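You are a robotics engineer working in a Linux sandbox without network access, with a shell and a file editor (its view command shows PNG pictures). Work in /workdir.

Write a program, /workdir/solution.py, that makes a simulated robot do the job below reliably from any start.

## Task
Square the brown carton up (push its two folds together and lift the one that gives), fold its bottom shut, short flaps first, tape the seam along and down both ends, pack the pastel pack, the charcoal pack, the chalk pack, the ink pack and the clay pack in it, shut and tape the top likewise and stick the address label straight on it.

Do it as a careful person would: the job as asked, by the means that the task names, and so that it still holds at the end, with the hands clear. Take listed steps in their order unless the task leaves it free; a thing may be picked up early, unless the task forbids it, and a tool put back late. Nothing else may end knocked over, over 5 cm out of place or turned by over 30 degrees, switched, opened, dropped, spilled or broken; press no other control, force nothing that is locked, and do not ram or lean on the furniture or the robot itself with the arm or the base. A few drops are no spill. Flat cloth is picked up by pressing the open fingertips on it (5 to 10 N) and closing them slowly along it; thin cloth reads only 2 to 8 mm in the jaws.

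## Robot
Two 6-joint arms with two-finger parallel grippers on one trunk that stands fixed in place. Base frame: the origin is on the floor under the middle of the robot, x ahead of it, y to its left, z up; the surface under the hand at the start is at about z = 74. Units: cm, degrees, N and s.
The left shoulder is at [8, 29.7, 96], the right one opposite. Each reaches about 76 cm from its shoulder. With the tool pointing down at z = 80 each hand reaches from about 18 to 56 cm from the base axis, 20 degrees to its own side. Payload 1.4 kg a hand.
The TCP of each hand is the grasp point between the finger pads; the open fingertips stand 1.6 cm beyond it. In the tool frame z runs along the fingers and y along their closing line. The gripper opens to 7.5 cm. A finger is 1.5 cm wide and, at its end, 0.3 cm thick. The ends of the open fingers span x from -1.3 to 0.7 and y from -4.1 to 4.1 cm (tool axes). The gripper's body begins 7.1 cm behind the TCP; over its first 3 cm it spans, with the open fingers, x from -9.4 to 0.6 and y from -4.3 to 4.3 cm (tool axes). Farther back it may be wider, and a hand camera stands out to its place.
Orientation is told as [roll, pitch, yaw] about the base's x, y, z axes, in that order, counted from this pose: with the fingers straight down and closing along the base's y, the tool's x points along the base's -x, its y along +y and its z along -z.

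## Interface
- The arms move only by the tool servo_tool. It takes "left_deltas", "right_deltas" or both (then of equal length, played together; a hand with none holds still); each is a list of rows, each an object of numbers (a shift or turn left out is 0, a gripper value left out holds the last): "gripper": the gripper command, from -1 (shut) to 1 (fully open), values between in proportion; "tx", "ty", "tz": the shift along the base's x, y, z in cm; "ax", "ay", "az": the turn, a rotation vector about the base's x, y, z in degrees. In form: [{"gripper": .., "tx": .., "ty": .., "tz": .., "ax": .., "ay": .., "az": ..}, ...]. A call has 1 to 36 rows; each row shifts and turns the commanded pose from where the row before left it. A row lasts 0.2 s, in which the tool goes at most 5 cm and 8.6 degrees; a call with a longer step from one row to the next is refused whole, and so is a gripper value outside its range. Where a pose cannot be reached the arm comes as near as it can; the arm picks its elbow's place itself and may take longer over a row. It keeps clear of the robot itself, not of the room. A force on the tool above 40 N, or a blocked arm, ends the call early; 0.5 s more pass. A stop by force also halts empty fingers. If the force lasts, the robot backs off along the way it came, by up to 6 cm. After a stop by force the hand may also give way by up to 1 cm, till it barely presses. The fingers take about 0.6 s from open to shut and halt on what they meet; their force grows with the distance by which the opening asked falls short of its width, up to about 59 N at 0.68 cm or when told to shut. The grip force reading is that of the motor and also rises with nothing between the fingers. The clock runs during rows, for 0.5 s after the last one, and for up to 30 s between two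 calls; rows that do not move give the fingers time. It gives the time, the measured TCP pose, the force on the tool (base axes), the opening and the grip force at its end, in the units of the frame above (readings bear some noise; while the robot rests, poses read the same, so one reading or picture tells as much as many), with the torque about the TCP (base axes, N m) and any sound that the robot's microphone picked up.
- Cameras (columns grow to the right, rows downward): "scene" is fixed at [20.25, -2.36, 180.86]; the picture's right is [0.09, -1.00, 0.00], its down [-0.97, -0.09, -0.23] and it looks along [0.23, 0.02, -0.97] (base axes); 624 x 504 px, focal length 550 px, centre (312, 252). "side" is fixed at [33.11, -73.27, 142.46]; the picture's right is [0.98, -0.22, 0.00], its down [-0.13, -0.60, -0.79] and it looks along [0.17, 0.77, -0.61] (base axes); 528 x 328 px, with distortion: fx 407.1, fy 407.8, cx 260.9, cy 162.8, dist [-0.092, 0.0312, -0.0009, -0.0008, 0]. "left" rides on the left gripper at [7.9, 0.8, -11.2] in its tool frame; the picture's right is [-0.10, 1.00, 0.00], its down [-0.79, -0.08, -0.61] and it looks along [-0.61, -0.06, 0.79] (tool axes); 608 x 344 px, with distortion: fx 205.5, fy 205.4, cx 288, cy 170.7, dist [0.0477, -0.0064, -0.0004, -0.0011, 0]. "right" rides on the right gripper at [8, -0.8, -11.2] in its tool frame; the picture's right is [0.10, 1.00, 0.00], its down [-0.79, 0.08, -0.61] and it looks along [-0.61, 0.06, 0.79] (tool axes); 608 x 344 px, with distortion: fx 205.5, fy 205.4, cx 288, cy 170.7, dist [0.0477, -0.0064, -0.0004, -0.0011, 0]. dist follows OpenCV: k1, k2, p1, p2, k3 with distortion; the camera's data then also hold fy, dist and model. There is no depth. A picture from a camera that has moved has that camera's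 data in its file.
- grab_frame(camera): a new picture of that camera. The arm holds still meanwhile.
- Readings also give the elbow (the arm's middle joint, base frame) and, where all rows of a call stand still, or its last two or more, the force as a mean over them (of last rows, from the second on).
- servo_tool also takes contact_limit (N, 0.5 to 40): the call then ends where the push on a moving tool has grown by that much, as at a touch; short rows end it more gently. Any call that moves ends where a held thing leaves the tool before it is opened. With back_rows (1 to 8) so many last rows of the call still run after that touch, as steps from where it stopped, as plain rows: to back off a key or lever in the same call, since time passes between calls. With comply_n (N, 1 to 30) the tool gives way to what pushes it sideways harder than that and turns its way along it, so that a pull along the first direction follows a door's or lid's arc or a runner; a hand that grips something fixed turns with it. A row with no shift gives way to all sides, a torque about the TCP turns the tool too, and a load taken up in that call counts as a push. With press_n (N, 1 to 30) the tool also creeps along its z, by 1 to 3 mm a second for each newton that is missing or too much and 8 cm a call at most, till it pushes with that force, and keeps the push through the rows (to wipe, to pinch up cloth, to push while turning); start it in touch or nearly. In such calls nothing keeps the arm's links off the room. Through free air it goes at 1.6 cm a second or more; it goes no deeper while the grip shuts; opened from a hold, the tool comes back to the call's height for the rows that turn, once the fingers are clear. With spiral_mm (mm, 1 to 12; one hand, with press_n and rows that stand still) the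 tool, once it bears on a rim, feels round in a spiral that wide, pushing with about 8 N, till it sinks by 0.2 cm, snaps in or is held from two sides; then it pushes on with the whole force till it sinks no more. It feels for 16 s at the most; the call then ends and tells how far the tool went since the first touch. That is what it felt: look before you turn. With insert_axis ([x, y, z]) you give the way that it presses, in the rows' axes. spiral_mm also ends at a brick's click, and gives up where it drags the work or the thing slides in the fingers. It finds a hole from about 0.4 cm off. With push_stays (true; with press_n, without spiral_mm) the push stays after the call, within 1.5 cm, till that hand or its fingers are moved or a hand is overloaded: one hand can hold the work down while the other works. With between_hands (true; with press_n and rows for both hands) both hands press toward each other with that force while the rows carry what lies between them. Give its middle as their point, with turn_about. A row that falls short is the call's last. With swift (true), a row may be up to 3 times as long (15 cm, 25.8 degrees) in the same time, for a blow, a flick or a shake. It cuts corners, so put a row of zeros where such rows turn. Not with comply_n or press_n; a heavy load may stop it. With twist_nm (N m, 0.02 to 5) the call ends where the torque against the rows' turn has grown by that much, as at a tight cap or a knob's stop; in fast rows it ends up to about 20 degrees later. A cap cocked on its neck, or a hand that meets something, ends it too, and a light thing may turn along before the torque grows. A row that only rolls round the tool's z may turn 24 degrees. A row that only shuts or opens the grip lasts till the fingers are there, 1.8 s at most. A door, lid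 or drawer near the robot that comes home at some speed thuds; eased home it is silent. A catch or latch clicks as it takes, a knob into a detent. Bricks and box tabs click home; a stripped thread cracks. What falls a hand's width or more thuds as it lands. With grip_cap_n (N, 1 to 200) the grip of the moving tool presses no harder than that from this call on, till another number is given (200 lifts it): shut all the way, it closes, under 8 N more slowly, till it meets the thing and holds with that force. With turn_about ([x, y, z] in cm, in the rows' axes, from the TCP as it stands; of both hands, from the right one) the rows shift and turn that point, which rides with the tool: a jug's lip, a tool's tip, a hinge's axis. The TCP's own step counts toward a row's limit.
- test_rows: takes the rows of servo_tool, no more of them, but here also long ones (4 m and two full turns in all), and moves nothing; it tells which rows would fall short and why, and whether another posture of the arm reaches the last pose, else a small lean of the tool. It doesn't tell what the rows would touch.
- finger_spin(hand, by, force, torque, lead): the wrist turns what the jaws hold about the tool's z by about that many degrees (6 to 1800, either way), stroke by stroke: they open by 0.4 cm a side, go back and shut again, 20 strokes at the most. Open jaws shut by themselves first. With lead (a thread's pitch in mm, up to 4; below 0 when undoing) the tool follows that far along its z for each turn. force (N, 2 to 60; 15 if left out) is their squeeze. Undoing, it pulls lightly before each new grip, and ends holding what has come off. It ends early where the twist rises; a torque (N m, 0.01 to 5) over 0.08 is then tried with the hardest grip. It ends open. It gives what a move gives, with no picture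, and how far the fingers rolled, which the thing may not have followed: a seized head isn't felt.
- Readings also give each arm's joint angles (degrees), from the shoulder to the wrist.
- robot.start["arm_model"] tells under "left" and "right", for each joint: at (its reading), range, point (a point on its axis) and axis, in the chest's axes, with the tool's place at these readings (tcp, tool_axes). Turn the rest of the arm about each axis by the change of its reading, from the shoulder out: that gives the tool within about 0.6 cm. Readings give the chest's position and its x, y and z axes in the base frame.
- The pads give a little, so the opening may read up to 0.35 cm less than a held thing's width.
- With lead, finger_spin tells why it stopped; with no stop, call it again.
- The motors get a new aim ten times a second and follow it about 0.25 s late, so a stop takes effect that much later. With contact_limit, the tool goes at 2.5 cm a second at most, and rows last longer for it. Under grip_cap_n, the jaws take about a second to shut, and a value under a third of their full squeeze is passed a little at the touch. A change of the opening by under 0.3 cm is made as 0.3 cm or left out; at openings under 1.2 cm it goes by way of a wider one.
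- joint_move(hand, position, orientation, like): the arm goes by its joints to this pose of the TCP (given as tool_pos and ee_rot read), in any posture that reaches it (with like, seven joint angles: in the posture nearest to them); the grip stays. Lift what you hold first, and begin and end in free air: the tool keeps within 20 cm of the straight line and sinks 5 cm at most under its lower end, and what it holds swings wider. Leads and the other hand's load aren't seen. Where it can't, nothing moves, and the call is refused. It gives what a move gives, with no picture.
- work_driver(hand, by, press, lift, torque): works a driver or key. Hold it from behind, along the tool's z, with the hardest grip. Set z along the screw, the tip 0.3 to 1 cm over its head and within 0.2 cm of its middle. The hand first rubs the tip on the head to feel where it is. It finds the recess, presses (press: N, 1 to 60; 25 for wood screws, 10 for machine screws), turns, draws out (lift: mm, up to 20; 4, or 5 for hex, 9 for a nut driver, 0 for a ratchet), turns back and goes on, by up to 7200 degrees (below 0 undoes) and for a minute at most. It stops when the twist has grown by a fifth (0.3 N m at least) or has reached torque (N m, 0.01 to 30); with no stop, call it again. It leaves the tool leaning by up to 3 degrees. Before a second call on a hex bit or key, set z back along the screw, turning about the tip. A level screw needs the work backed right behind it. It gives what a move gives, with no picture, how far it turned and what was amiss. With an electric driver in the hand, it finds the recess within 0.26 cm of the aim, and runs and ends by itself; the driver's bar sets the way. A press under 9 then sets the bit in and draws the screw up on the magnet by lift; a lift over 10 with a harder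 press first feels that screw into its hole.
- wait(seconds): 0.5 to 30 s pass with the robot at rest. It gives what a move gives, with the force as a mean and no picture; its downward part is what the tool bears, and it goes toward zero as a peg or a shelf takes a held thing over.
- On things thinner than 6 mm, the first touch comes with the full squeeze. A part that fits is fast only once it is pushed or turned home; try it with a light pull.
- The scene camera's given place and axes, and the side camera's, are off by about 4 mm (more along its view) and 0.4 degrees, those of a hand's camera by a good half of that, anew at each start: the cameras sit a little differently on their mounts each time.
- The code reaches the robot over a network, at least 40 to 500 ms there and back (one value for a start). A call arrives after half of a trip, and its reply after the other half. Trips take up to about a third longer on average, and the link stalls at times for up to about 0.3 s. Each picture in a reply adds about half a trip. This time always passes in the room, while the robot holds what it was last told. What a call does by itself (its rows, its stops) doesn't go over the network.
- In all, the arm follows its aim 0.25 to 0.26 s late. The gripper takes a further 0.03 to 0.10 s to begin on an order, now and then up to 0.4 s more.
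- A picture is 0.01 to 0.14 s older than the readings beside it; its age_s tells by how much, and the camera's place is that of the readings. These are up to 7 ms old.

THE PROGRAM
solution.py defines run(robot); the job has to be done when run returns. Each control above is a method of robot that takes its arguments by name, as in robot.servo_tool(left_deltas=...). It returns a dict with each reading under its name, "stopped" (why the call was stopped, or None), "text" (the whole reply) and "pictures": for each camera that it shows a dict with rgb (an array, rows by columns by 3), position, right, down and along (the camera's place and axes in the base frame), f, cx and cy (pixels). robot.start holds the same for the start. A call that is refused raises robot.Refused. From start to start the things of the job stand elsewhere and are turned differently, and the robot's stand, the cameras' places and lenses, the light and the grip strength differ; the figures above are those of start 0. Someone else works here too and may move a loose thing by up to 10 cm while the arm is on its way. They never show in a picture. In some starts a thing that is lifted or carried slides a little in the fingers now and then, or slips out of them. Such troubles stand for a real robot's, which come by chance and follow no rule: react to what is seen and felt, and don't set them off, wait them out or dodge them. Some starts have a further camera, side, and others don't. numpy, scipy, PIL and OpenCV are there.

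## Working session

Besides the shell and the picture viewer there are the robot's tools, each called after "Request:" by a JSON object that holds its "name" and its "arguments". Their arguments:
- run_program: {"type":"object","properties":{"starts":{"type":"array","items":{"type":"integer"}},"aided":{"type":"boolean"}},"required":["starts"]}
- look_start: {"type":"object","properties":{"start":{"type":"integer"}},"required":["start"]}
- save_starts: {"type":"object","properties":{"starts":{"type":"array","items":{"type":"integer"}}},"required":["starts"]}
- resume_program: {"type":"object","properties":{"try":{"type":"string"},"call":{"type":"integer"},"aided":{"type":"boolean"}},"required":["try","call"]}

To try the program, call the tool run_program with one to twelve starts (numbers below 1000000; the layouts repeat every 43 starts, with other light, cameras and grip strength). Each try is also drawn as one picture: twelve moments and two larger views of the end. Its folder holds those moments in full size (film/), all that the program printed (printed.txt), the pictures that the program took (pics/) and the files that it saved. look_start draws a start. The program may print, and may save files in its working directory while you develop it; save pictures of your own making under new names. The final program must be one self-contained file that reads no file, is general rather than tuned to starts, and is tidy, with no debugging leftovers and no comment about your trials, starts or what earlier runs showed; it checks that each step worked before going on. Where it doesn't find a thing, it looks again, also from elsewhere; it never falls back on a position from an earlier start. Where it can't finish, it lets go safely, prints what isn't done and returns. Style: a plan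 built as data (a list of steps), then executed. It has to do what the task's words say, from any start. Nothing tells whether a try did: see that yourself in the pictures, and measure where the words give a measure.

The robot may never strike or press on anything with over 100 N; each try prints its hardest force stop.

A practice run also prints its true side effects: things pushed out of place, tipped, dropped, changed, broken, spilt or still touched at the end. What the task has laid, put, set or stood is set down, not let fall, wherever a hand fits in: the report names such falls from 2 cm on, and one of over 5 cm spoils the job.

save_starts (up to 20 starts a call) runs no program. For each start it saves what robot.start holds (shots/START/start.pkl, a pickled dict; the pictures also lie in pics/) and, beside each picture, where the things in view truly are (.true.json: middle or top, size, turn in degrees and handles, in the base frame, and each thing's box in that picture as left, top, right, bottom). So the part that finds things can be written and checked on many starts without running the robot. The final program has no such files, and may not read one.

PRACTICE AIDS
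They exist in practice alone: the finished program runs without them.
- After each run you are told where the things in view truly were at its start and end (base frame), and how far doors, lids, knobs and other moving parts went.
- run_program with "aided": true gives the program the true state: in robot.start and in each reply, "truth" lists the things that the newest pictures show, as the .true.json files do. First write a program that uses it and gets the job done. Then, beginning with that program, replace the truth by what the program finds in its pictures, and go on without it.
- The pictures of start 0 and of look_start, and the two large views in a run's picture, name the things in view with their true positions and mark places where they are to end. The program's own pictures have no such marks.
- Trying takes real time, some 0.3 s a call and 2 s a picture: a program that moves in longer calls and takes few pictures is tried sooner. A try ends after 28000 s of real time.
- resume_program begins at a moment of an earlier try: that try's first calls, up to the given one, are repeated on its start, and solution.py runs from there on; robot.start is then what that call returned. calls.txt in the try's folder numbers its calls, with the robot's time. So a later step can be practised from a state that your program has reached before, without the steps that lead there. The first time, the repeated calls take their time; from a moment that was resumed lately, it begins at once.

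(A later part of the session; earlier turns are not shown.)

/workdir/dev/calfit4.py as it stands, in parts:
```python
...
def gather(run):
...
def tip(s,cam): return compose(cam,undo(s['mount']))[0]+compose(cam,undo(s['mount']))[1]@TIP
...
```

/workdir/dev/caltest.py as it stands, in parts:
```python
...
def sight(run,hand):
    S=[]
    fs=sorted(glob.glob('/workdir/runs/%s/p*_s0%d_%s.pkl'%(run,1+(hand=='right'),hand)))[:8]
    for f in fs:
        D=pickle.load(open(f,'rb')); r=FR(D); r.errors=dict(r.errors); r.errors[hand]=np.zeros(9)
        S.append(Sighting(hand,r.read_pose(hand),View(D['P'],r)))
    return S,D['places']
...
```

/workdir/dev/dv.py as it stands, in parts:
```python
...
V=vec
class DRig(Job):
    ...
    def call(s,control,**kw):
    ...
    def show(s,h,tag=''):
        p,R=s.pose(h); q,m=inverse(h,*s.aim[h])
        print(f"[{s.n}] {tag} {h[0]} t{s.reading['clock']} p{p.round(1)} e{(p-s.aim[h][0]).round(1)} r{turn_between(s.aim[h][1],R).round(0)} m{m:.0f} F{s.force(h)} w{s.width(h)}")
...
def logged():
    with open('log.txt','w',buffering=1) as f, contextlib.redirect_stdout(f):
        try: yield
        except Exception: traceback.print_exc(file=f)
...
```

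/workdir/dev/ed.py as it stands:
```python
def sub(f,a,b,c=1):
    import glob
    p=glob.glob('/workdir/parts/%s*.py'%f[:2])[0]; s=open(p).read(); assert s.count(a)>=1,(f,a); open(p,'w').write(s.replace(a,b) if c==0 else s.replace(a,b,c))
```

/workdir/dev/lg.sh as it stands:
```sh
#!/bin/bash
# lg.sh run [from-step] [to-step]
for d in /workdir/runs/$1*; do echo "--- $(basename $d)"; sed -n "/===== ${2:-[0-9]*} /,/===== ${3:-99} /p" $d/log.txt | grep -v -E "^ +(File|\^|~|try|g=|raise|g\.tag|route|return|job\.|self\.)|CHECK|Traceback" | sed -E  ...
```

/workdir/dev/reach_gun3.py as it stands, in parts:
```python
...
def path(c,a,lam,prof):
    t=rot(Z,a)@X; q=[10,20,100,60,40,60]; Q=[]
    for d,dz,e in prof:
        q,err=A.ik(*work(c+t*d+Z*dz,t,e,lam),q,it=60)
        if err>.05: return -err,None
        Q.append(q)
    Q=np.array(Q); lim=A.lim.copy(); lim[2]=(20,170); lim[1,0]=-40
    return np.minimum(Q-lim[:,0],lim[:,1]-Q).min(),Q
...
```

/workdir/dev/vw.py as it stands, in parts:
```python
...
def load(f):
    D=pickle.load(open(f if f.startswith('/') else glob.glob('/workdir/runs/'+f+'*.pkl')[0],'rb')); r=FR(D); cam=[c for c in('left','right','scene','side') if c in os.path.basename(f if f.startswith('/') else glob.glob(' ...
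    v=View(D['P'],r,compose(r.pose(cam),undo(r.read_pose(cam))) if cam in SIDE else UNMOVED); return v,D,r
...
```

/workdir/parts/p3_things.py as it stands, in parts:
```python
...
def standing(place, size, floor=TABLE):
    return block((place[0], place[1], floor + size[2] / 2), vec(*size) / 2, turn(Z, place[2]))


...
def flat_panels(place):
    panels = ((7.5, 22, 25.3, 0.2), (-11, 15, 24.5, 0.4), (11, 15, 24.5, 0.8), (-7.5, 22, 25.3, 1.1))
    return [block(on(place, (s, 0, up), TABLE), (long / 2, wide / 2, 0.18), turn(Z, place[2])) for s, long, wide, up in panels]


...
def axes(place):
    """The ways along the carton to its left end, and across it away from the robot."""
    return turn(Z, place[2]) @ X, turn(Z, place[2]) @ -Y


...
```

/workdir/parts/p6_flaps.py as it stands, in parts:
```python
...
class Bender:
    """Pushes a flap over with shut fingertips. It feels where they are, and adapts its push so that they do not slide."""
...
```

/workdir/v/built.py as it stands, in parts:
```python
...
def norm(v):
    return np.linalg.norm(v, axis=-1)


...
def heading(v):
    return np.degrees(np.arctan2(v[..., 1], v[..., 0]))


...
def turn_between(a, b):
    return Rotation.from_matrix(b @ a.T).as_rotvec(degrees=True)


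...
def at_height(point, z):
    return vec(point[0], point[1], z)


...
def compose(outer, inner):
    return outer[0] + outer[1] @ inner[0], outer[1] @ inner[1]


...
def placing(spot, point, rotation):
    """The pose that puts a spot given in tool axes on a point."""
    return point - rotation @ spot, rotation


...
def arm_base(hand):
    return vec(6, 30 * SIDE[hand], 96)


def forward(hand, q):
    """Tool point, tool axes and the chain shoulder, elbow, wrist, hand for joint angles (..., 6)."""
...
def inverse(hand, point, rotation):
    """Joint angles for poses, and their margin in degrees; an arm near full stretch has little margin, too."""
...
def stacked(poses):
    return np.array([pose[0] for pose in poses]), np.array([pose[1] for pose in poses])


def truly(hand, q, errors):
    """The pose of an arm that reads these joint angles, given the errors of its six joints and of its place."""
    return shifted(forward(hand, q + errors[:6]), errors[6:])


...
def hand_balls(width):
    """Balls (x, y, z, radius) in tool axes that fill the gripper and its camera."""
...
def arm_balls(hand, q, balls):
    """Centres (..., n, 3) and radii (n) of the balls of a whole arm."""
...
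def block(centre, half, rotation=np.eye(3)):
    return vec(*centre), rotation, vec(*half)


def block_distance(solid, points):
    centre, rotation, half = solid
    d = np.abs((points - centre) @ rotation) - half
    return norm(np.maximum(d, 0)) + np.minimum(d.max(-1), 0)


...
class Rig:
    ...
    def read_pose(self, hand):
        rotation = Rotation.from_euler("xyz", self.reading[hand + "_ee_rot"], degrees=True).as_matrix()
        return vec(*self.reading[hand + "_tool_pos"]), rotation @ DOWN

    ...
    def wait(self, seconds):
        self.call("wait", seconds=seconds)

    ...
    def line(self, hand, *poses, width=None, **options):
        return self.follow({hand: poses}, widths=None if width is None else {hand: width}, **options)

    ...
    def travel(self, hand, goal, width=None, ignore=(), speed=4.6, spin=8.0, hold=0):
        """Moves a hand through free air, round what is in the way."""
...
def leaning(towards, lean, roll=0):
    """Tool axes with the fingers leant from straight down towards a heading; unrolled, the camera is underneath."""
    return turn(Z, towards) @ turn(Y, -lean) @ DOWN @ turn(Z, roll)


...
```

```bash
cd /workdir/dev; export OMP_NUM_THREADS=1; cat > calfit5.py <<'E'
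from calfit4 import *
def fit3(sightings, flat, packs, lasting, mean, tie, q0):
    h=sightings[0].hand
    spread = np.r_[lasting, np.tile(PASSING_ERRORS, len(sightings))]
    values, pick = np.zeros(len(spread)), np.eye(len(spread)).reshape(-1, 9, len(spread))
    base=pick[0].copy()
    if tie: base[6:,:6]=-(forward(h,q0+np.eye(6))[0]-forward(h,q0)[0]).T
    mean=np.r_[mean,np.zeros(len(spread)-6)]; values=mean.copy()
    for scale in np.geomspace(40,1,24):
        normal, pull, fitting = np.diag(spread ** -2), -(values-mean) / spread ** 2, []
        for each, mix in zip(sightings, base + pick[1:]):
            misses, slopes = each.misses(flat + packs * int(scale < 6), mix @ values)
            weighted = (slopes @ mix).T / (1 + (misses / scale) ** 2) ** 2 / (2 * min(scale,10)) ** 2
            normal, pull = normal + weighted @ slopes @ mix, pull - weighted @ misses
            fitting += list(abs(misses) < 2)
        values += np.linalg.solve(normal, pull)
    return base@values, sum(fitting) / max(len(fitting), 200)
R={}
for st in (1,2,3,7,11,13,22,30):
    run='118_start%d'%st; S=gather(run); start=pickle.load(open('/workdir/shots/%d/start.pkl'%st,'rb'))
    for h in SIDE:
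        ss=[s for s in S if s['h']==h]
        if not ss: continue
        sg,pl=caltest.sight(run,h); flat=flat_panels(pl['flat']); packs=[standing(pl[n],PACKS[n][1]) for n in PACKS]
        r=type('R',(),{'reading':start}); q0=inverse(h,*Rig.read_pose(r,h))[0]
        for name,a in dict(old=(LASTING_ERRORS,np.zeros(6),0),wide=(V(1.5,1.5,1.5,4,2.5,3,2.5,1.2,.8),np.zeros(6),0),tie=(V(1,1.2,1.5,4,2.5,3,.6,.6,.6),np.zeros(6),1),tie2=(V(1,1.2,1.2,4,2.5,3,.6,.6,.6),V(0,-.4,1.5,0,0,0),1)).items():
            e,f=fit3(sg,flat,packs,*a,q0)
            d=np.array([truly(h,s['q'],e)[0]+truly(h,s['q'],e)[1]@TIP-tip(s,s['cam']) for s in ss]); rot=np.array([turn_between(compose(truly(h,s['q'],e),s['mount'])[1],s['cam'][1]) for s in ss])
            R.setdefault(name,[]).append(np.r_[d.std(0),d.mean(0)[2],np.sqrt((rot**2).mean(0)),f])
            if name=='tie2': print(st,h,e.round(1),round(f,2),d.mean(0).round(1))
for k,v in R.items(): v=np.array(v); print(k,np.sqrt((v**2).mean(0)).round(2))
E
python3 calfit5.py
```

```text
1 left [ 0.9 -0.5  1.2 -3.1  1.8 -2.  -1.1  0.1  0.2] 0.8 [-0.6  0.4  0.2]
1 right [-0.5 -0.4  1.5  0.6  1.6  0.2 -0.2  0.8  0.3] 0.87 [-0.5 -0.1 -0.2]
2 left [ 0.8  0.   1.2 -0.9  2.8 -4.5 -0.5 -1.1  0.9] 0.88 [-0.5 -0.6  0.1]
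2 right [-0.4  0.4  2.   2.5  0.4  2.1  1.5 -0.5  0.6] 0.87 [-0.5 -0.6 -0.2]
3 left [ 0.5 -1.1  1.4  2.5 -0.  -2.7  1.9 -0.3 -0.2] 0.79 [ 0.5 -0.5  0.4]
3 right [-0.9 -0.8  1.2 -0.  -1.2  0.9  0.9 -0.6 -0.7] 0.72 [ 0.4 -0.8 -0.2]
7 left [ 0.2 -0.3  1.  -9.  -0.1  3.9 -2.9  1.   0.4] 0.84 [-0.2  0.2 -0.1]
11 left [-0.5  0.   1.6  2.4 -1.5 -1.4  2.2  0.2  0. ] 0.83 [0.2 0.1 0.1]
11 right [ 0.3 -0.4  1.1 -6.   0.2 -1.1 -1.6  0.2  0.3] 0.86 [ 0.5  0.2 -0.1]
13 left [-0.2  0.   1.5 -0.1 -0.2 -1.5  0.8  0.5  0.6] 0.82 [-0.1  0.6  0.3]
13 right [-0.3 -0.2  1.7  2.1 -0.   0.6  1.4  1.   0.4] 0.86 [-0.1  0.6 -0.1]
22 left [ 0.6 -0.1  1.9  4.2  0.3  4.1  3.   0.7  0.3] 0.68 [0.4 0.3 0.4]
22 right [ 0.  -0.5  1.4  0.2  2.5 -1.6  0.8  1.1 -0.1] 0.81 [-0.   0.1  0. ]
30 left [-0.  -0.4  1.2  0.3 -0.3 -0.8  1.   0.6  0.2] 0.81 [0.2 0.7 0.2]
30 right [-0.3 -0.4  1.1 -3.6 -1.5 -5.1 -0.7  0.4  0.2] 0.87 [ 0.6  0.3 -0.1]
old [0.43 0.3  0.36 0.2  0.74 1.06 0.47 0.82]
wide [0.42 0.3  0.36 0.21 0.73 1.06 0.48 0.82]
tie [0.41 0.31 0.36 0.2  0.73 1.06 0.49 0.82]
tie2 [0.4  0.3  0.36 0.2  0.73 1.06 0.49 0.82]
```

```bash
cd /workdir/dev; cat mock2.py; python3 - <<'E'
import pickle,numpy as np
np.set_printoptions(precision=0,suppress=True,linewidth=200)
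L=pickle.load(open('layouts.pkl','rb'))
print(type(L), type(L[0]) if not isinstance(L,dict) else list(L)[:3])
x=L[0]; print(x if not hasattr(x,'keys') else x.keys())
E
```

```text
"""kinematic dry run of the whole plan on the saved layouts: least joint margin, gap to solids and to the other arm per step"""
import dv, inspect
from mock import *
L=pickle.load(open('/workdir/dev/layouts.pkl','rb'))
dv.pushing=lambda h,pose,spot,f: pose
dv.contrast=lambda *a: 1.
dv.find_pack=lambda *a: None; dv.find_label=lambda *a: None
class FV:
    def share(s,*a): return 1,100
class MJob(dv.Job):
    def view(s,camera='scene'): return FV()
    def seek(s,view,name):
        p=s.places[name]
        if name in('tube','carton') and len(p)==3: p=np.r_[p,90]
        s.note(name,p); return True
    def seek_near(s,name): return 0
    def spot(s,h,spot):
        p=dv.Job.spot(s,h,spot); f=inspect.stack()[1].function
        if f=='feel': return p+0.3*Z*np.sign(s.crease+6-p[2])*0
        if f=='tip' and p[2]>83: p=p-2*Y
        if f=='go' and (p-V(*s.work,0))@axes(s.places['carton'])[0]>10.5 and p[2]>s.crease: p=p-3*Z
        if f=='go' and (p-V(*s.work,0))@axes(s.places['carton'])[0]<-12 and p[2]>s.crease+1: p=p+2*axes(s.places['carton'])[0]
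        return p
    def grip(s,h,width,**k):
        f=inspect.stack()[1]; s.robot.held[h]=0
        if width==0: s.robot.held[h]={'stand_up':.3,'hold_flap':.3,'take_gun':2.2,'take_label':0}.get(f.function) if f.function!='seize' else PACKS[f.frame.f_locals['name']][1][1]
        dv.Job.grip(s,h,width,**k)
    def play(s,paths,widths=None,hold=0,**k):
        fn=[f.function for f in inspect.stack()[1:7] if f.function not in('line','follow','shift','settle','grip','go','carry_ends','press','squeeze')]; fn=fn[0] if fn[0]!='travel' else fn[1]+'>'
        n=max(len(p) for p in paths.values()); Q={}
        for h in SIDE:
            P=paths.get(h,[s.aim[h]]); P=P+P[-1:]*(n-len(P)); Q[h]=inverse(h,np.array([p[0] for p in P]),np.array([p[1] for p in P]))
        W={h:(widths or {}).get(h,s.width(h)) for h in SIDE}
        B={h:arm_balls(h,Q[h][0],hand_balls(W[h])) for h in SIDE}
        s.rec('arm',fn,(norm(B['left'][0][:,:,None]-B['right'][0][:,None])-B['left'][1][:,None]-B['right'][1]).min())
        for h in paths:
            s.rec('m'+h[0],fn,Q[h][1].min())
            for name,so in s.solids.items():
                if name in('table','carton') or name.startswith('gun') and fn in('take_gun','put_gun') or name in PACKS and fn in('seize','drag') or name=='feeder' and fn=='take_label': continue
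                c,r=arm_balls(h,Q[h][0],np.vstack([hand_balls(W[h]),s.load[h]])); s.rec(name,fn,(block_distance(so,c)-r).min())
        try: return dv.Job.play(s,paths,widths,hold,**k)
        except dv.Failed:
            for h in paths: s.robot.P[h]=s.aim[h]=paths[h][-1]
            s.reading=s.robot.reply()
    def rec(s,k,fn,v):
        if v<{'arm':1.0 if fn in('nothing',) else 3.5,'ml':1,'mr':1}.get(k,0): key=fn+':'+k.rstrip(' 0126'); s.bad[key]=min(s.bad.get(key,9),round(float(v),1))
def dry(n,first=3,last=99,verbose=False):
    m=Mock(n); g=MJob(m); g.bad={}; g.front,so,P=L[n]; g.solids.update(so); g.forget('things')
    for k,p in P.items(): g.note(k,p.copy())
    g.places['gun home'],g.work=g.places['gun'],dv.choose_work_place(g); g.park(*SIDE); out='%d f%.0f W%s'%(n,g.front,g.work.astype(int))
    for i,(words,step,*args) in list(enumerate(dv.PLAN))[first:last+1]:
        g.bad={}; t=m.t
        try: step(g,*args)
        except dv.Failed as e: g.bad['FAIL']=str(e)[:50]; g.load=dict.fromkeys(SIDE,NO_LOAD)
        if step is dv.pack: g.forget(args[0])
        if verbose: print(i,words,round(m.t-t),g.bad)
        if g.bad: out+=' |%d '%i+' '.join('%s %s'%kv for kv in g.bad.items())
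    print(out,'t%d'%m.t,flush=True); return g
if __name__=='__main__':
    a=sys.argv[1:]; last=int(os.environ.get('LAST',99))
    for n in map(int,a): dry(n,last=last,verbose=len(a)==1)
<class 'dict'> [0, 1, 2]
(np.float64(27.597049436353583), {'wall': (array([ 50.,  48., 110.]), array([[1., 0., 0.],
       [0., 1., 0.],
       [0., 0., 1.]]), array([90.,  5., 60.])), 'board': (array([78., 15., 95.]), array([[ 1., -0.,  0.],
       [ 0.,  1.,  0.],
       [ 0.,  0.,  1.]]), array([ 5., 30., 21.])), 'cloth': (array([ 54., -52.,  76.]), array([[1., 0., 0.],
       [0., 1., 0.],
       [0., 0., 1.]]), array([9., 9., 3.]))}, {'flat': array([ 42.,  -4., 109.]), 'label': array([ 72., -23., -29.]), 'gun': array([ 36., -36.,  -2.]), 'pastel': array([40., 22., 94.]), 'charcoal': array([43., 33., -8.]), 'chalk': array([ 55.,  28., 166.]), 'ink': array([ 66.,  22., -14.]), 'clay': array([ 65.,  13., 168.])})
```

```bash
cd /workdir; for s in 1 11 13 22; do W=130 dev/lg.sh 118_start$s 9 10 | head -24; done; W=130 dev/lg.sh 118_start22 10 11;  W=130 dev/lg.sh 118_start22 23 25
```

```text
--- 118_start1
===== 9 fold the bottom's far long flap
[167 t354] far 23 20 4.4 0.6 8.3 0.0 -1.0 | c [39.6 -1.5 86.7] yaw 109 bb3 fb23 lb93 rb96
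[169 t356] far 30 32 4.4 0.7 9.0 0.5 -1.6 | c [38.8 -1.7 86.7] yaw 109 bb4 fb33 lb93 rb96
[171 t358] far 42 64 6.2 0.6 9.1 0.8 -1.4 | c [42.6 -0.8 87.2] yaw 108 fb32 lb93 rb96
[173 t361] far 74 98 11.1 2.6 6.9 0.4 0.7 | c [41.9 -1.2 86.8] yaw 107 fb32 lb93 rb100
TROUBLE [175] Failed fold:162 > finish:147
Could not fold the bottom's far long flap: the fingers slid off the far flap
===== 9 fold the bottom's far long flap
[182 t380] seek carton [40.9 -1.2 106.5 90.8] err [-0.5 0.3 -0.5] fb32 rb96
TROUBLE [182] Failed fold:159 > hold_flap:35 > travel:263 > route:27 > route:240
Could not fold the bottom's far long flap: the right arm cannot reach [37. -15. 102.]
===== 9 fold the bottom's far long flap
[185 t385] seek carton [40.9 -1.2 106.6 90.8] err [-0.5 0.3 -0.4] fb32 rb96
TROUBLE [185] Failed fold:159 > hold_flap:35 > travel:263 > route:27 > route:240
the right arm cannot reach [37. -15. 102.]
--- 118_start11
===== 9 fold the bottom's far long flap
[157 t331] far 23 18 4.9 -0.1 8.3 0.0 -1.0 | c [36.4 3.4 86.9] yaw 109 bb3 bt4 fb22 lb101 rb100
[159 t333] far 28 35 5.1 0.1 9.2 0.3 -1.2 | c [36.1 3.4 87. ] yaw 109 bb4 fb40 lb101 rb100
[161 t335] far 45 72 7.6 0.4 8.8 0.5 -0.4 | c [39.3 3.5 86.9] yaw 107 bb-3 fb32 lb101 rb100
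TROUBLE [163] Failed fold:162 > finish:147
Could not fold the bottom's far long flap: the fingers slid off the far flap
===== 9 fold the bottom's far long flap
--- 118_start11
===== 9 fold the bottom's far long flap
[157 t331] far 23 18 4.9 -0.1 8.3 0.0 -1.0 | c [36.4 3.4 86.9] yaw 109 bb3 bt4 fb22 lb101 rb100
[159 t333] far 28 35 5.1 0.1 9.2 0.3 -1.2 | c [36.1 3.4 87. ] yaw 109 bb4 fb40 lb101 rb100
[161 t335] far 45 72 7.6 0.4 8.8 0.5 -0.4 | c [39.3 3.5 86.9] yaw 107 bb-3 fb32 lb101 rb100
TROUBLE [163] Failed fold:162 > finish:147
Could not fold the bottom's far long flap: the fingers slid off the far flap
===== 9 fold the bottom's far long flap
[170 t354] seek carton [39.5 3.3 104.7 89.6] err [0.4 0.2 -0.3] fb32 rb100
[172 t362] seek carton [39.4 3.4 105.6 90.3] err [0.3 0.2 0.6] fb32 lb101 rb100
[176 t368] hold right 0.2 | c [39.1 3.2 86.6] yaw 105 fb32 lb101 rb100
[180 t379] far 42 80 8.3 0.7 8.3 0.0 0.9 | c [41.2 3.6 87. ] yaw 105 fb34 lb101 rb100
TROUBLE [182] Failed fold:162 > finish:147
Could not fold the bottom's far long flap: the fingers slid off the far flap
===== 9 fold the bottom's far long flap
[189 t399] seek carton [40.6 3.4 104.3 88.2] err [0.2 0.2 -0.7] lb101 rb100
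[191 t406] seek carton [40.7 3.5 104. 88.8] err [0.3 0.3 -1. ] fb34 lb101 rb100
[195 t412] hold right 0.2 | c [40.4 3.1 86.6] yaw 104 fb34 lb101 rb100
[199 t421] far 42 84 9.1 1.0 8.3 0.0 1.0 | c [41.8 3.4 86.8] yaw 104 bb-3 fb34 lb101 rb100
TROUBLE [201] Failed fold:162 > finish:147
the fingers slid off the far flap
--- 118_start13
===== 9 fold the bottom's far long flap
[159 t287] far 23 23 4.7 0.6 8.3 0.0 -0.8 | c [37.4 -1.5 86.8] yaw 108 bb3 fb24 lb99 rb97
[161 t288] far 33 35 4.8 0.6 8.7 0.4 -1.2 | c [37. -1.6 86.8] yaw 108 bb4 fb36 lb99 rb97
[163 t289] far 45 55 5.1 0.6 8.8 0.7 -1.3 | c [36.9 -1.6 86.8] yaw 108 bb4 fb56 lb99 rb97
[165 t291] far 65 89 8.9 1.2 7.9 0.8 -0.3 | c [38.9 -1.2 86.8] yaw 107 fb41 lb99 rb97
TROUBLE [167] Failed fold:162 > finish:147
Could not fold the bottom's far long flap: the fingers slid off the far flap
===== 9 fold the bottom's far long flap
[174 t308] seek carton [38.4 -0.7 106.5 88.4] err [-0.6 0.5 0.5] fb41 lb99 rb97
[176 t315] seek carton [38.4 -0.7 106.7 88.3] err [-0.6 0.4 0.7] fb41 lb99 rb97
[180 t320] hold right 0.2 | c [38.4 -1.6 86.6] yaw 106 fb41 lb99 rb97
[184 t330] far 54 94 9.3 2.3 8.3 0.0 0.8 | c [39.2 -1.2 86.7] yaw 107 fb46 lb99 rb97
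TROUBLE [186] Failed fold:162 > finish:147
Could not fold the bottom's far long flap: the fingers slid off the far flap
===== 9 fold the bottom's far long flap
[193 t347] seek carton [38.5 -0.8 106.4 87.8] err [-0.6 0.5 -0.6] fb42 lb99 rb97
[195 t353] seek carton [38.6 -0.8 106.8 87.7] err [-0.5 0.5 -0.2] fb42 lb99 rb97
[199 t359] hold right 0.2 | c [38.4 -1.8 86.6] yaw 106 fb42 lb99 rb97
[203 t366] far 54 93 9.3 2.3 8.3 0.0 0.9 | c [39.4 -1.6 86.7] yaw 107 fb45 lb99 rb97
TROUBLE [205] Failed fold:162 > finish:147
the fingers slid off the far flap
--- 118_start22
===== 9 fold the bottom's far long flap
[166 t301] far 23 22 5.0 0.0 8.3 0.0 -0.8 | c [37.7 -1.2 86.8] yaw 107 bb3 fb22 lb99 rb98
[168 t302] far 32 40 5.1 0.0 8.7 0.3 -1.0 | c [37.4 -1.2 86.8] yaw 107 bb4 fb40 lb99 rb98
[170 t304] far 50 59 5.3 0.1 8.2 0.4 -1.1 | c [37.4 -1.2 86.8] yaw 107 bb4 fb57 lb99 rb98
[172 t306] far 69 87 7.2 0.6 7.5 0.5 -0.7 | c [38. -1. 86.8] yaw 107 ft3 lb99 rb98
[174 t307] far 94 91 5.5 0.1 5.7 -0.4 -0.6 | c [38. -1. 86.8] yaw 107 fb91 ft3 lb99 rb98
[177 t314] bent [90.9 5.2 -0. ] | c [38. -1. 86.8] yaw 106 fb91 ft3 lb99 rb98
===== 10 fold the bottom's near long flap
--- 118_start22
===== 10 fold the bottom's near long flap
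[180 t320] seek carton [38.6 -0.7 105.4 89.5] err [0.5 0.3 -0.6] fb53 lb99 rb98
[188 t334] near 23 25 5.7 0.3 8.3 0.0 0.2 | c [38.4 -1.4 86.6] yaw 113 bb22 fb53 lb99 rb98
[190 t335] near 35 37 5.8 0.3 8.4 -0.1 0.2 | c [38.4 -1.4 86.6] yaw 113 bb33 fb53 lb99 rb98
[192 t337] near 47 51 5.8 0.2 8.6 -0.2 0.2 | c [38.4 -1.4 86.6] yaw 113 bb47 fb53 lb99 rb98
[194 t338] near 61 62 5.6 0.2 8.5 -0.4 0.2 | c [38.4 -1.4 86.6] yaw 113 bb59 fb53 lb99 rb98
[196 t340] near 72 72 4.8 0.3 8.6 -0.5 0.1 | c [38.4 -1.4 86.6] yaw 113 bb68 fb53 lb99 rb98
[198 t341] near 82 87 4.4 0.3 9.0 -0.2 0.1 | c [38.4 -1.4 86.6] yaw 113 bb82 fb53 lb99 rb98
[200 t343] near 94 94 4.7 0.2 8.8 0.2 -0.1 | c [38.4 -1.4 86.6] yaw 113 fb53 lb99 rb98
[203 t350] bent [94.6 4.7 0.2] | c [38.4 -1.4 86.6] yaw 113 fb53 lb99 rb98
===== 11 turn the bottom to the gun
--- 118_start22
===== 23 fold the top's far long flap
[622 t928] far 23 31 4.9 0.4 8.3 0.0 0.2 | c [38.9 -0.8 79.2] yaw 91 bt26 lt100 rt99
[624 t929] far 41 39 4.9 0.4 7.7 0.3 0.2 | c [38.9 -0.8 79.2] yaw 91 bt34 lt100 rt99
[626 t931] far 49 58 5.1 0.5 8.2 0.6 0.2 | c [38.9 -0.8 79.2] yaw 91 bt54 lt100 rt99
[628 t932] far 68 77 5.7 0.4 7.6 0.7 0.1 | c [38.9 -0.8 79.2] yaw 91 bt80 lt100 rt99
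[630 t934] far 87 92 6.6 0.6 6.9 0.5 -0.0 | c [38.9 -0.8 79.2] yaw 91 bt90 lt100 rt99
[633 t941] bent [92.7 6.3 0.5] | c [38.9 -0.8 79.2] yaw 91 bt90 lt100 rt99
===== 24 fold the top's near long flap
[636 t946] seek carton [39.3 -0.5 91.9 91.4] err [0.4 0.3 0.9] bt53 lt100 rt99
[645 t962] near 23 26 5.5 0.4 8.3 0.0 0.4 | c [39. -0.9 79.2] yaw 93 bt53 ft21 lt100 rt99
[647 t963] near 36 38 5.5 0.4 8.3 0.0 0.3 | c [39. -0.9 79.2] yaw 93 bt53 ft34 lt100 rt99
[649 t964] near 48 52 5.5 0.4 8.5 0.0 0.3 | c [39. -0.9 79.2] yaw 93 bt53 ft48 lt100 rt99
[651 t966] near 62 66 5.4 0.4 8.3 -0.0 0.2 | c [39. -0.9 79.2] yaw 93 bt53 ft63 lt100 rt99
[653 t967] near 76 81 4.6 0.6 8.2 -0.0 0.2 | c [39. -0.9 79.2] yaw 93 bt53 ft77 lt100 rt99
[655 t969] near 91 94 4.8 0.3 7.9 0.3 0.1 | c [39. -0.9 79.2] yaw 93 bt53 ft91 lt100 rt99
[658 t976] bent [93.6 4.9 0.3] | c [39. -0.9 79.2] yaw 93 bt53 ft91 lt100 rt99
===== 25 turn the top to the gun
```

```bash
cd /workdir/dev; cat bendsim.py; cat bendtune.py; diff <(sed -n '/^class Bender/,/^def fold(/p' ../parts_101/p6*) <(sed -n '/^class Bender/,/^def fold(/p' ../parts/p6*) | head -90
```

```text
"""quasi-static toy model of one fingertip bending a long flap, driving the real Bender code"""
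import sys; sys.path.insert(0,'/workdir/dev')
import dv; from dv import *
TF=V(55,150,140,15,15,12)
class Toy(Job):
    def __init__(s,name,P,place=(38.9,-0.6,106)):
        start={}
        for h in SIDE:
            start[h+'_tool_pos']=list(PARKED[h][0]); start[h+'_ee_rot']=[0,0,-80]; start[h+'_width']=0
        Job.__init__(s,type('R',(),{'start':start})); s.P=P; s.name=name; s.hand={'far':'left','near':'right'}[name]
        s.places['carton']=V(*place); al,ac=axes(s.places['carton']); s.out=ac*SIDE[s.hand]
        s.h0=at_height(s.places['carton'],s.crease)+HALF_SHORT*s.out+0.35*Z+P['dx']*-s.out+P['dz']*Z
        s.th=s.rest=0; s.u=0; s.stick=None; s.F=np.zeros(3); s.q=None; s.aim=dict(PARKED); s.back=0; s.hist=[]; s.over=False; s.r=0
    def pose(s,h): return forward(h,s.q)[:2] if h==s.hand else s.aim[h]
    def travel(s,h,goal,**k): s.aim[h]=goal; s.q=inverse(h,*goal)[0]
    def note(s,*a): pass
    def wait(s,t): pass
    def play(s,paths,widths=None,hold=0,**o):
        h=s.hand; P=s.P
        if h not in paths: return
        o=other(h); ob=paths.get(o,[s.aim[o]]); s.aim[o]=ob[-1]
        for i,pose in enumerate(paths[h]+paths[h][-1:]*(hold+1)):
            s.back=(ob[min(i,len(ob)-1)][0]-PARKED[o][0])@s.out/0.3
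            qc=inverse(h,*pose)[0]; s.aim[h]=pose
            p,R,_=forward(h,s.q+np.vstack([np.zeros(6),0.01*np.eye(6)])); sp=p+R@FACE; J=((sp[1:]-sp[0])/np.radians(0.01)); x0=sp[0]; dq=np.zeros(6); e=np.radians(qc-s.q)
            D=JOINT_STIFFNESS+3*15*(J**2).sum(1); Fs=s.F.copy()
            for it in range(130):
                x=x0+dq@J; Fs=Fs+0.1*(s.F-Fs); Fh=Fs@s.out
                arm=x+P['flex']*Fs-(s.h0-s.out*(s.u+P['flex']*Fh))
                t=cos(s.th)*Z-sin(s.th)*s.out; n=cos(s.th)*s.out+sin(s.th)*Z; r=arm@t; pen=0.3-arm@n; s.r=r
                if r>7.9 and pen>0: s.over=True
                N=15*pen if pen>0 and not s.over else 0; T=np.zeros(3)
                w=V(r,arm@np.cross(n,t))
                if N>0:
                    if s.stick is None: s.stick=w
                    f=15*(s.stick-w); m=np.hypot(*f)
                    if m>P['mu']*N: f*=P['mu']*N/m; s.stick=w+f/15
                    T=f[0]*t+f[1]*np.cross(n,t)
                else: s.stick=None
                s.F=N*n+T
                tau=JOINT_STIFFNESS*(e-dq)+J@s.F; dq+=np.sign(tau)*np.maximum(abs(tau)-P['fr']*TF,0)/D
                k=P['M']/22*(1-P.get('soft',0)*np.clip((s.th-30)/25,0,1)); s.th+=(N*r-k*(s.th-s.rest))/(k+2*15*r*r*np.pi/180+1); s.rest=max(s.rest,s.th-22); s.th=min(s.th,90)
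                f=Fh-s.back-s.u/0.55; s.u+=0.02*np.sign(f)*max(abs(f)-1.5*P['fr']-0.3*(1+max(Fs[2],0)),0)
            s.q=s.q+np.degrees(dq); s.hist.append((s.th,s.r,s.u,*s.F))
def trial(name,P,verbose=False,place=(38.9,-0.6,106)):
    g=Toy(name,P,place); b=Bender(g,name); share=0.6 if name=='far' else 0.75
    def backing(push): return shifted(PARKED[other(g.hand)],0.3*share*push*g.out)
    def d(job,*a):
        if verbose: print(' '.join(fmt(x) for x in a if not isinstance(x,str)),'| true %.0f r %.1f F %s'%(g.th,g.r,fmt(V(g.F@g.out,g.F[2]))))
    dv.dbg=d
    bent=b.bend(backing,lambda:-g.out*g.u); g.aim[other(g.hand)]=backing(0)
    try: b.finish(bent)
    except Failed: bent=False
    H=np.array(g.hist); i=H[:,0].argmax(); touching=norm(H[:,3:])>3
    return bent,H[i,0],H[touching,1].min(),H[touching,1].max(),g.over,H[:,2].max(),len(H)
def draw(rng,name):
    return dict(dx=rng.normal(0.25 if name=="far" else -0.3,0.58),dz=rng.normal(0,0.4),flex=0.05,mu=rng.uniform(0.28,0.45),fr=rng.uniform(0.6,1.4),M=37*rng.uniform(0.8,1.25),soft=rng.uniform(-0.1,0.25))
if __name__=='__main__':
    name=sys.argv[1]
    if len(sys.argv)>3:
        print(fmt(list(trial(name,dict(dx=float(sys.argv[2]),dz=float(sys.argv[3]),flex=0.05,mu=0.35,fr=1,M=36),True))))
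    else:
        rng=np.random.default_rng(1); ok=0; n=int(sys.argv[2]); R=[]
        for i in range(n):
            P=draw(rng,name); r=trial(name,P,place=(rng.uniform(38,42),rng.uniform(-2,2),rng.uniform(100,112))); good=r[1]>72 and r[0] and not r[4]; ok+=good; R.append(r)
            if not good: print({k:round(v,2) for k,v in P.items()},fmt(list(r)))
        R=np.array(R,float); print(ok,'of',n,'rmin',np.percentile(R[:,2],(5,50)).round(1),'rmax',np.percentile(R[:,3],(50,95)).round(1),'drift',np.percentile(R[:,5],(50,95)).round(1),'rows',np.percentile(R[:,6],(50,95)))
import bendsim; from bendsim import *
import multiprocessing as mp
Q={}
class B2(Bender):
    def __init__(s,job,name):
        Bender.__init__(s,job,name); s.tilt=0
    def radius(s,a): return np.interp(a,(25,70),(Q['r0'],Q['r1']))
    def aim(s,angle,force=0,off=0,held_as=None):
        rotation,spot=s.contact(angle)
        point=s.hinge+s.drift-Q['flex']*force*cos(angle)*s.out+(s.radius(angle)+s.farther)*s.flap(angle)-(0.3+off)*s.flap(angle+90)
        return bearing(s.hand,spot,point,rotation,force*s.flap(angle+90+s.tilt+np.interp(angle,(Q['s0'],70,90),(Q['t0'],Q['t1'],0))))
    def bend(s,backing,drift):
        job,hand,force,before=s.job,s.hand,Q['f0'],s.aim(s.angle,off=2.7)
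        job.travel(hand,before); s.hinge=s.hinge-Q['c']*s.out*(s.name=='far')
        steps=[(s.angle,0),(s.angle+15,0.6*force),(s.angle+Q['a0'],force)]
        last=Q['r0']
        for _ in range(20):
            job.follow({hand:[s.aim(*st) for st in steps],other(hand):[backing(p*cos(a)) for a,p in steps]},speed=1.2,spin=5)
            s.drift,goal=drift(),steps[-1][0]
            arm=job.spot(hand,FACE)+0.3*s.flap(goal+90)-s.hinge-s.drift+Q['flex']*force*cos(goal)*s.out
            s.angle,reach=np.degrees(np.arctan2(-arm@s.out,arm[2])),np.hypot(arm@s.out,arm[2])
            dv.dbg(job,round(goal),round(s.angle),reach,force,s.farther,s.tilt,s.drift@s.out)
            if not 2.8<reach<7.7: break
            if s.angle>Q['until']: return True
            force=np.clip(force*(last/reach)**Q['law']+Q['kf']*(goal+Q['lead']-s.angle),3,13); last=reach
            s.farther=np.clip(s.farther+Q['ki']*(s.radius(s.angle)-reach),-Q['lo'],Q['hi'])
            s.tilt=-Q['kp']*(s.radius(s.angle)-reach)
            steps=[(min(s.angle+Q['step'],Q['until']+5),force)]
        return False
bendsim.Bender=B2
BASE=dict(r0=5.7,r1=5.0,flex=0.1,c=0.4,s0=48,t0=0,t1=0,f0=9,a0=25,until=72,kf=0.12,lead=0,ki=0.4,lo=1.2,hi=1.2,kp=8,step=10,law=0)
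def one(a):
    name,q,i=a; Q.update(q); rng=np.random.default_rng(i); P=draw(rng,name); P['dx']+=rng.normal(0,0.3)
    return (*trial(name,P,place=(rng.uniform(38,42),rng.uniform(-2,2),rng.uniform(100,112))),P['dx'],P['dz'])
def score(name,n=80,**kw):
    q=dict(BASE,**kw); R=np.array(pool.map(one,[(name,q,i) for i in range(n)]),float); ok=(R[:,0]>0)&(R[:,1]>72)&(R[:,4]==0)
    print(name,kw,'%d/%d'%(ok.sum(),n),'over',int(R[:,4].sum()),'rmin',np.percentile(R[:,2],(10,50)).round(1),'rmax',np.percentile(R[:,3],(50,90,100)).round(1),'th',np.percentile(R[ok,1],(10,50)).round(),'drift',np.percentile(R[:,5],(90,)).round(1),'fails dx',R[~ok,7].round(1)[:8],flush=True)
if __name__=='__main__':
    pool=mp.Pool(2)
    for line in sys.argv[2:]: score(sys.argv[1],**eval('dict(%s)'%line))
4,7c4,6
<     # How far to bend, the first force, the angle by which the flap may run ahead, the fingertips' distance from the crease
<     # at first and at last, how far beyond that they may be aimed, and by what angle the push gets steeper than the flap.
<     WAYS = {"left": (153, 6, 6, (5.8, 5.8), 1.4, 0), "right": (153, 6, 6, (5.8, 5.8), 1.4, 0),
<             "far": (60, 9, 0, (5.7, 4.3), 0.5, 20), "near": (72, 9, 0, (5.5, 5.2), 0.7, 0)}
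---
>     # How far to bend, the first force, the angle by which the flap may run ahead, the fingertips' last distance from the
>     # crease, and how far the wall gives way unfelt for each newton.
>     WAYS = {"left": (153, 6, 6, 5.8, 0), "right": (153, 6, 6, 5.8, 0), "far": (87, 8.3, 3, 5.3, 0.15), "near": (87, 8.3, 3, 5.3, 0.06)}
11c10,11
<         self.until, self.force, self.lead, self.radii, self.farthest, self.steeper = self.WAYS[name]
---
>         self.until, self.force, self.lead, self.last_radius, self.give = self.WAYS[name]
>         self.give = self.give if job.crease == BOTTOM_UP else min(self.give, 0.05)
21a22,24
>     def crease(self, angle, force):
>         return self.hinge + self.drift - self.give * force * cos(angle) * self.out
> 
23c26
<         return np.interp(angle, (25, 70), self.radii)
---
>         return np.interp(angle, (25, 70), (5.8 if self.short else 5.6, self.last_radius))
35c38
<         point = self.hinge + self.drift + self.aside * self.edge
---
>         point = self.crease(angle, force) + self.aside * self.edge
37c40
<         return bearing(self.hand, spot, point, rotation, force * self.flap(angle + 90 + np.interp(angle, (48, 70, 90), (0, self.steeper, 0))))
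---
>         return bearing(self.hand, spot, point, rotation, force * self.flap(angle + 90))
39c42
<     def feel(self, goal):
---
>     def feel(self, goal, force):
41c44
<         arm = self.job.spot(self.hand, self.contact(goal)[1]) + 0.3 * self.flap(goal + 90) - self.hinge - self.drift
---
>         arm = self.job.spot(self.hand, self.contact(goal)[1]) + 0.3 * self.flap(goal + 90) - self.crease(goal, force)
54c57
<         steps = [(self.angle, 0), (self.angle + 15, 0.6 * force), (self.angle + 25, force)]
---
>         steps = [(self.angle, 0), (self.angle + 15, 0.6 * force), (self.angle + 23, force)]
59,61c62,64
<             self.angle, reach, astray = self.feel(goal)
<             dbg(job, self.name, round(goal), round(self.angle), reach, astray, force, self.farther, self.drift @ self.out, *["truth"] * (not self.short))
<             if not 2.8 < reach < 7.7:
---
>             self.angle, reach, off = self.feel(goal, force)
>             dbg(job, self.name, round(goal), round(self.angle), reach, off, force, self.farther, self.drift @ self.out, *["truth"] * (not self.short))
>             if not 2.8 < reach < 7.7 or not self.short and self.angle > goal + 20 and reach > 6.3:
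67,69c70,72
<             self.farther = np.clip(self.farther + 0.4 * (self.radius(self.angle) - reach), -1.2, self.farthest)
<             self.aside = np.clip(self.aside - 0.5 * astray, -1.5, 1.5) * self.short
<             steps = [(min(self.angle + 10, self.until + 5), force)]
---
>             self.farther = np.clip(self.farther + 0.45 * (self.radius(self.angle) - reach), -1.2, 1.4 if self.short else 0.8)
>             self.aside = np.clip(self.aside - 0.5 * off, -1.5, 1.5) * self.short
>             steps = [(min(self.angle + 10, self.until + 7), force)]
80c83
<         """Holds the bent flap till its crease has set, a long one pressed flat, and lets it spring back."""
---
>         """Holds the bent flap till its crease has set, and lets it spring back."""
82,85c85,88
<         if bent and not self.short:
<             job.line(self.hand, self.aim(90, 12), speed=1.2)
<             bent = abs(job.spot(self.hand, FACE)[2] - job.crease - LID) < 1.5
<             job.flaps[self.name] = 50
---
>         if not bent:
>             here = job.pose(self.hand)
>             job.line(self.hand, here, shifted(here, 4 * Z), shifted(here, self.out + 9 * Z), speed=2)
>             raise Failed(f"the fingers slid off the {self.name} flap")
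87c90
<         dbg(job, "bent", vec(*self.feel(self.angle)), "truth")
---
>         dbg(job, "bent", vec(*self.feel(self.angle, 0)), "truth")
92,93d94
<         if not bent:
<             raise Failed(f"the {self.name} flap did not bend far enough")
```

```bash
cd /workdir/dev; export OMP_NUM_THREADS=1; nproc; python3 - <<'E'
s=open('bendsim.py').read()
s=s.replace("(s.h0-s.out*(s.u+P['flex']*Fh))","(s.h0-s.out*(s.u+P.get('give',P['flex'])*Fh))")
s=s.replace("""return dict(dx=rng.normal(0.25 if name=="far" else -0.3,0.58),""","""return dict(give=rng.uniform(0.1,0.22) if name=='far' and not os.environ.get('WALL') else 0.05,dx=rng.normal(0,0.6),""")
s=s.replace("flex=0.05,mu=0.35,fr=1,M=36)","flex=0.05,give=0.19,mu=0.35,fr=1,M=float(sys.argv[4]))")
open('bendsim.py','w').write(s)
E
python3 bendsim.py far 0 0 36; python3 bendsim.py far 0.5 0 32;  python3 bendsim.py far 0 -0.7 32; time python3 bendsim.py far 40 | tail -4; python3 bendsim.py near 40 | tail -3
```

```text
1
23 34 5.3 0.0 8.3 0.0 0.0 | true 25 r 5.2 F [6.3 2.8]
44 48 5.3 0.0 7.3 0.1 0.0 | true 38 r 5.2 F [5.1 4.8]
58 60 5.3 0.0 7.2 0.2 0.0 | true 51 r 5.2 F [3.8 5.8]
70 71 5.3 0.0 7.3 0.2 0.0 | true 62 r 5.2 F [2.6 6.5]
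81 77 5.2 0.0 7.6 0.2 0.0 | true 68 r 5.2 F [1.6 6.9]
87 81 5.2 0.1 8.4 0.2 0.0 | true 72 r 5.1 F [1. 7.]
91 86 5.3 0.2 9.5 0.3 0.0 | true 77 r 5.2 F [0.7 7. ]
94 93 5.4 0.2 10.4 0.3 0.0 | true 84 r 5.2 F [0.3 6.9]
[93.2  5.3  0.2] | true 84 r 5.2 F [0.3 6.9]
[True, 84.3, 5.1, 5.2, False, 0.0, 42]
23 38 5.4 0.0 8.3 0.0 0.0 | true 27 r 5.1 F [5.7 2.7]
48 53 5.4 -0.0 6.8 0.0 0.0 | true 40 r 5.0 F [4.1 5.1]
63 65 5.4 -0.0 6.7 0.0 0.0 | true 54 r 5.0 F [2.6 6. ]
75 74 5.4 -0.0 6.7 0.0 0.0 | true 63 r 5.0 F [1.4 6.5]
84 78 5.3 0.0 7.2 -0.0 0.0 | true 68 r 5.0 F [0.7 6.7]
88 82 5.4 0.1 8.3 -0.0 0.0 | true 72 r 5.0 F [0.3 6.7]
92 91 5.5 0.2 9.4 -0.1 0.0 | true 82 r 5.0 F [-0.1  6.5]
[90.9  5.5  0.2] | true 82 r 5.0 F [-0.1  6.5]
[True, 82.4, 4.8, 5.1, False, 0.0, 39]
23 43 5.5 0.0 8.3 0.0 0.0 | true 34 r 6.0 F [5.  2.2]
53 62 5.5 0.0 6.2 0.0 0.0 | true 49 r 5.9 F [3.  4.6]
72 73 5.3 -0.0 5.6 -0.1 0.0 | true 59 r 5.7 F [1.3 5.7]
83 76 4.8 -0.1 5.8 -0.1 0.0 | true 60 r 5.1 F [1.2 6. ]
86 81 5.0 -0.0 7.0 0.1 0.0 | true 65 r 5.2 F [1.1 6.3]
91 86 5.1 0.1 7.9 0.3 0.0 | true 70 r 5.2 F [0.7 6.3]
94 89 5.2 0.1 8.9 0.4 0.0 | true 73 r 5.2 F [0.5 6.3]
[88.8  5.1  0.1] | true 73 r 5.2 F [0.5 6.3]
[True, 72.7, 5.1, 6.0, False, 0.0, 39]
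{'give': 0.16, 'dx': 1.27, 'dz': -0.44, 'flex': 0.05, 'mu': 0.41, 'fr': 1.09, 'M': 44.87, 'soft': -0.09} [True, 16.6, 0.5, 5.2, False, 2.2, 39]
{'give': 0.17, 'dx': 0.91, 'dz': -0.61, 'flex': 0.05, 'mu': 0.34, 'fr': 0.96, 'M': 35.72, 'soft': -0.06} [False, 23.6, 0.7, 5.6, True, 2.2, 38]
{'give': 0.11, 'dx': 1.12, 'dz': -0.39, 'flex': 0.05, 'mu': 0.41, 'fr': 1.02, 'M': 39.78, 'soft': -0.09} [True, 49.5, 1.6, 5.3, False, 0.9, 54]
37 of 40 rmin [1.6 4.9] rmax [5.3 6.4] drift [0. 1.] rows [40. 48.]
{'give': 0.05, 'dx': 0.79, 'dz': 0.2, 'flex': 0.05, 'mu': 0.28, 'fr': 0.84, 'M': 46.23, 'soft': -0.01} [False, 18.6, 1.0, 5.6, True, 1.9, 32]
{'give': 0.05, 'dx': 0.54, 'dz': -0.37, 'flex': 0.05, 'mu': 0.29, 'fr': 1.34, 'M': 39.96, 'soft': -0.06} [False, 26.1, 1.4, 6.1, True, 1.0, 33]
38 of 40 rmin [4.3 5.2] rmax [6.  6.3] drift [0.  0.1] rows [39.   43.15]
real	0m12.452s
user	0m12.416s
sys	0m0.036s
```

```bash
cd /workdir/dev; export OMP_NUM_THREADS=1; cp -r ../parts ../parts_119; cat > e.py <<'E'
from ed import sub
sub('p0','import cv2\n','import re\n\nimport cv2\n')
sub('p0','import least_squares, minimize','import minimize')
sub('p1','''def part_way(a, b, share):''','''BODY = {"body plate": block((-4, 0, 82.5), (20.5, 45, 3.7)), "body mast": block((-4.4, 0, 130), (2.5, 2.5, 45)),
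        **{f"body {hand}": block(arm_base(hand) - 4 * Z, (5, 4.5, 7.2)) for hand in SIDE}}


def body_gap(hand, q, balls):
    """The least gap between an arm and the robot's body, or between its hand and its own upper arm."""
    centres, radii = arm_balls(hand, q, balls)
    shoulder, elbow = (point[..., None, :] for point in forward(hand, q)[2][:2])
    tool = centres[..., -len(balls):, :] - shoulder
    share = np.clip((tool * (elbow - shoulder)).sum(-1, keepdims=True) / UPPER_ARM ** 2, 0, 1)
    gaps = [block_distance(solid, centres) - radii for solid in BODY.values()]
    return np.concatenate(gaps + [norm(tool - share * (elbow - shoulder)) - balls[:, 3] - 3.3], -1).min(-1)


def part_way(a, b, share):''')
sub('p1','''{"table": block((80, 0, TABLE - 5), (70, 120, 5)), "mount": block((-5, 0, 86), (20, 45, 3)),
                       "mast": block((-4, 0, 130), (3, 3, 45))}''','''{"table": block((80, 0, TABLE - 5), (70, 120, 5)), **BODY}''')
sub('p1','''                if not name.startswith(ignore)]
        if other:''','''                if not name.startswith(ignore)]
        gaps.append(body_gap(hand, told(hand, *forward(hand, q)[:2], self.errors[hand]), balls[:len(hand_balls(0))]) - 0.7)
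        if other:''')
sub('p1','''def commands(hand, poses, errors):''','''def told(hand, points, rotations, errors):
    """The joint angles that an arm with these errors reads at true poses."""
    return inverse(hand, points - errors[6:], rotations)[0] - errors[:6]


def commands(hand, poses, errors):''')
sub('p1','np.clip(inverse(hand, points - errors[6:], rotations)[0] - errors[:6], JOINT_LOW','np.clip(told(hand, points, rotations, errors), JOINT_LOW')
sub('p4','"carton", "mount", "gun", *PACKS','"carton", "body", "gun", *PACKS')
sub('p4','vec(1.5, 1.5, 1.5, 2.5, 2.5, 2.5, 1.2, 1.2, 0.8)','vec(1.5, 1.5, 1.5, 4, 2.5, 3, 2, 1.2, 0.8)')
sub('p4','np.geomspace(12, 1, 16)','np.geomspace(40, 1, 24)')
sub('p4','/ (2 * scale) ** 2','/ (2 * min(scale, 10)) ** 2')
E
python3 e.py; cat > scan_back.py <<'E'
from dv import *
import itertools
class J:
    flaps=dict.fromkeys(FLAPS,0)
B=hand_balls(0); res=[]
cases=[(c,V(x,y,yaw)) for c,yaws in ((BOTTOM_UP,(98,112)),(UPRIGHT,(84,104))) for x in (38,44) for y in (-2.5,3) for yaw in yaws]
L=[]
for c,p in cases:
    j=J(); j.crease=c; j.places={'carton':p}; b=Bender(j,'far')
    P=[b.aim(a,0,off) for a,off in ((0,2.7),(0,0),(30,0),(60,0),(90,0),(55,2.5),(30,5))]
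    q,m=inverse('left',*stacked(P)); L.append(arm_balls('left',q,B))
for hd,lean,roll in itertools.product(range(0,75,15),(30,36,42,50),range(-135,181,22)):
    worst=V(99,99,99,99)
    for (c,p),(lc,lr) in zip(cases,L):
        al,ac=axes(p); R=leaning(heading(ac)+hd,lean,roll)
        P=[placing(TIP,at_height(p,c-2+up)+0.8*al-(HALF_SHORT+0.4+off)*ac,R) for off,up in ((0,0),(2.5,0),(3,4))]
        q,m=inverse('right',*stacked(P)); cc,r=arm_balls('right',q,B)
        box=standing(p,(22.4,15.4,c+7.85-TABLE)); g=(block_distance(box,cc[0])-r)[10:].min()
        arm=(norm(cc[0][None,:,None]-lc[:,None])-r[None,:,None]-lr).min()
        worst=np.minimum(worst,(m.min(),g,body_gap('right',q,B).min(),arm))
    res.append((min(worst[0]/3,worst[1]*4+2,worst[2],worst[3]-3),hd,lean,roll,worst))
for r in sorted(res,key=lambda r:-r[0])[:16]: print(r[1:4],r[4].round(1))
E
python3 scan_back.py
```

```text
(30, 30, -69) [34.   0.3  3.1  6.4]
(45, 36, -47) [27.7  0.2  3.1  5.7]
(45, 36, -69) [24.2  0.4  2.3  8. ]
(30, 36, -69) [27.7  0.5  2.1  7.5]
(45, 42, -47) [21.3  0.4  2.1  6.8]
(15, 36, -69) [31.7  0.5  2.1  6.2]
(15, 30, -69) [27.6  0.3  3.2  5. ]
(30, 36, -47) [30.3  0.3  1.9  5. ]
(60, 50, -47) [14.6  0.3  1.9  8.6]
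(60, 42, -47) [22.  -0.1  2.9  7.3]
(0, 36, -69) [22.4  0.4  2.   4.7]
(0, 30, -91) [20.7  0.3  1.7  6. ]
(60, 50, -25) [18.1 -0.1  2.5  6.5]
(60, 42, -69) [ 6.6 -0.1  1.6  8.9]
(15, 30, -91) [29.4  0.5  1.4  7.1]
(30, 30, -91) [20.5  0.5  1.3  7.4]
```

```bash
cd /workdir; cat > solution.py <<'E'
import sys; sys.path.insert(0,'/workdir/dev'); from dv import *
def run(robot):
  with logged():
    g=DRig(robot); g.solids.pop('things')
    g.travel('right',(V(38,-8,82),DOWN),width=0); g.line('right',(V(38,-8,75),DOWN),speed=1,hold=3); g.show('right','pressing')
    g.travel('left',(V(35,25,92),DOWN),width=0,hold=2)
    r=g.call('servo_tool',left_deltas=[dict(tz=2)]*12,right_deltas=[dict(tz=0)]*12); print(r['text'][:900]); g.reading=r
    g.show('right','after'); g.show('left','after')
    g.wait(1); g.show('right','waited')
    r=g.call('servo_tool',left_deltas=[dict(tz=-1)]*3+[dict(tz=0)]*3,right_deltas=[dict(tz=0)]*6); g.show('right','zero rows'); g.show('left','3 down')
    r=g.call('servo_tool',right_deltas=[dict(tz=1)]*4+[dict(tz=0)]*3); g.show('right','4 up')
    g.aim['right']=g.asked['right']=g.read_pose('right')
    g.line('right',(V(38,-8,75),DOWN),speed=1,hold=3); g.show('right','pressing')
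    r=g.call('servo_tool',right_deltas=[dict(az=-8)]*20); print(r['text'][:500]); g.show('right','turned')
    g.wait(1); g.show('right','waited')
    r=g.call('servo_tool',right_deltas=[dict(tz=1)]*4+[dict(tz=0)]*3); g.show('right','4 up')
E
```

```text
(no output)
```

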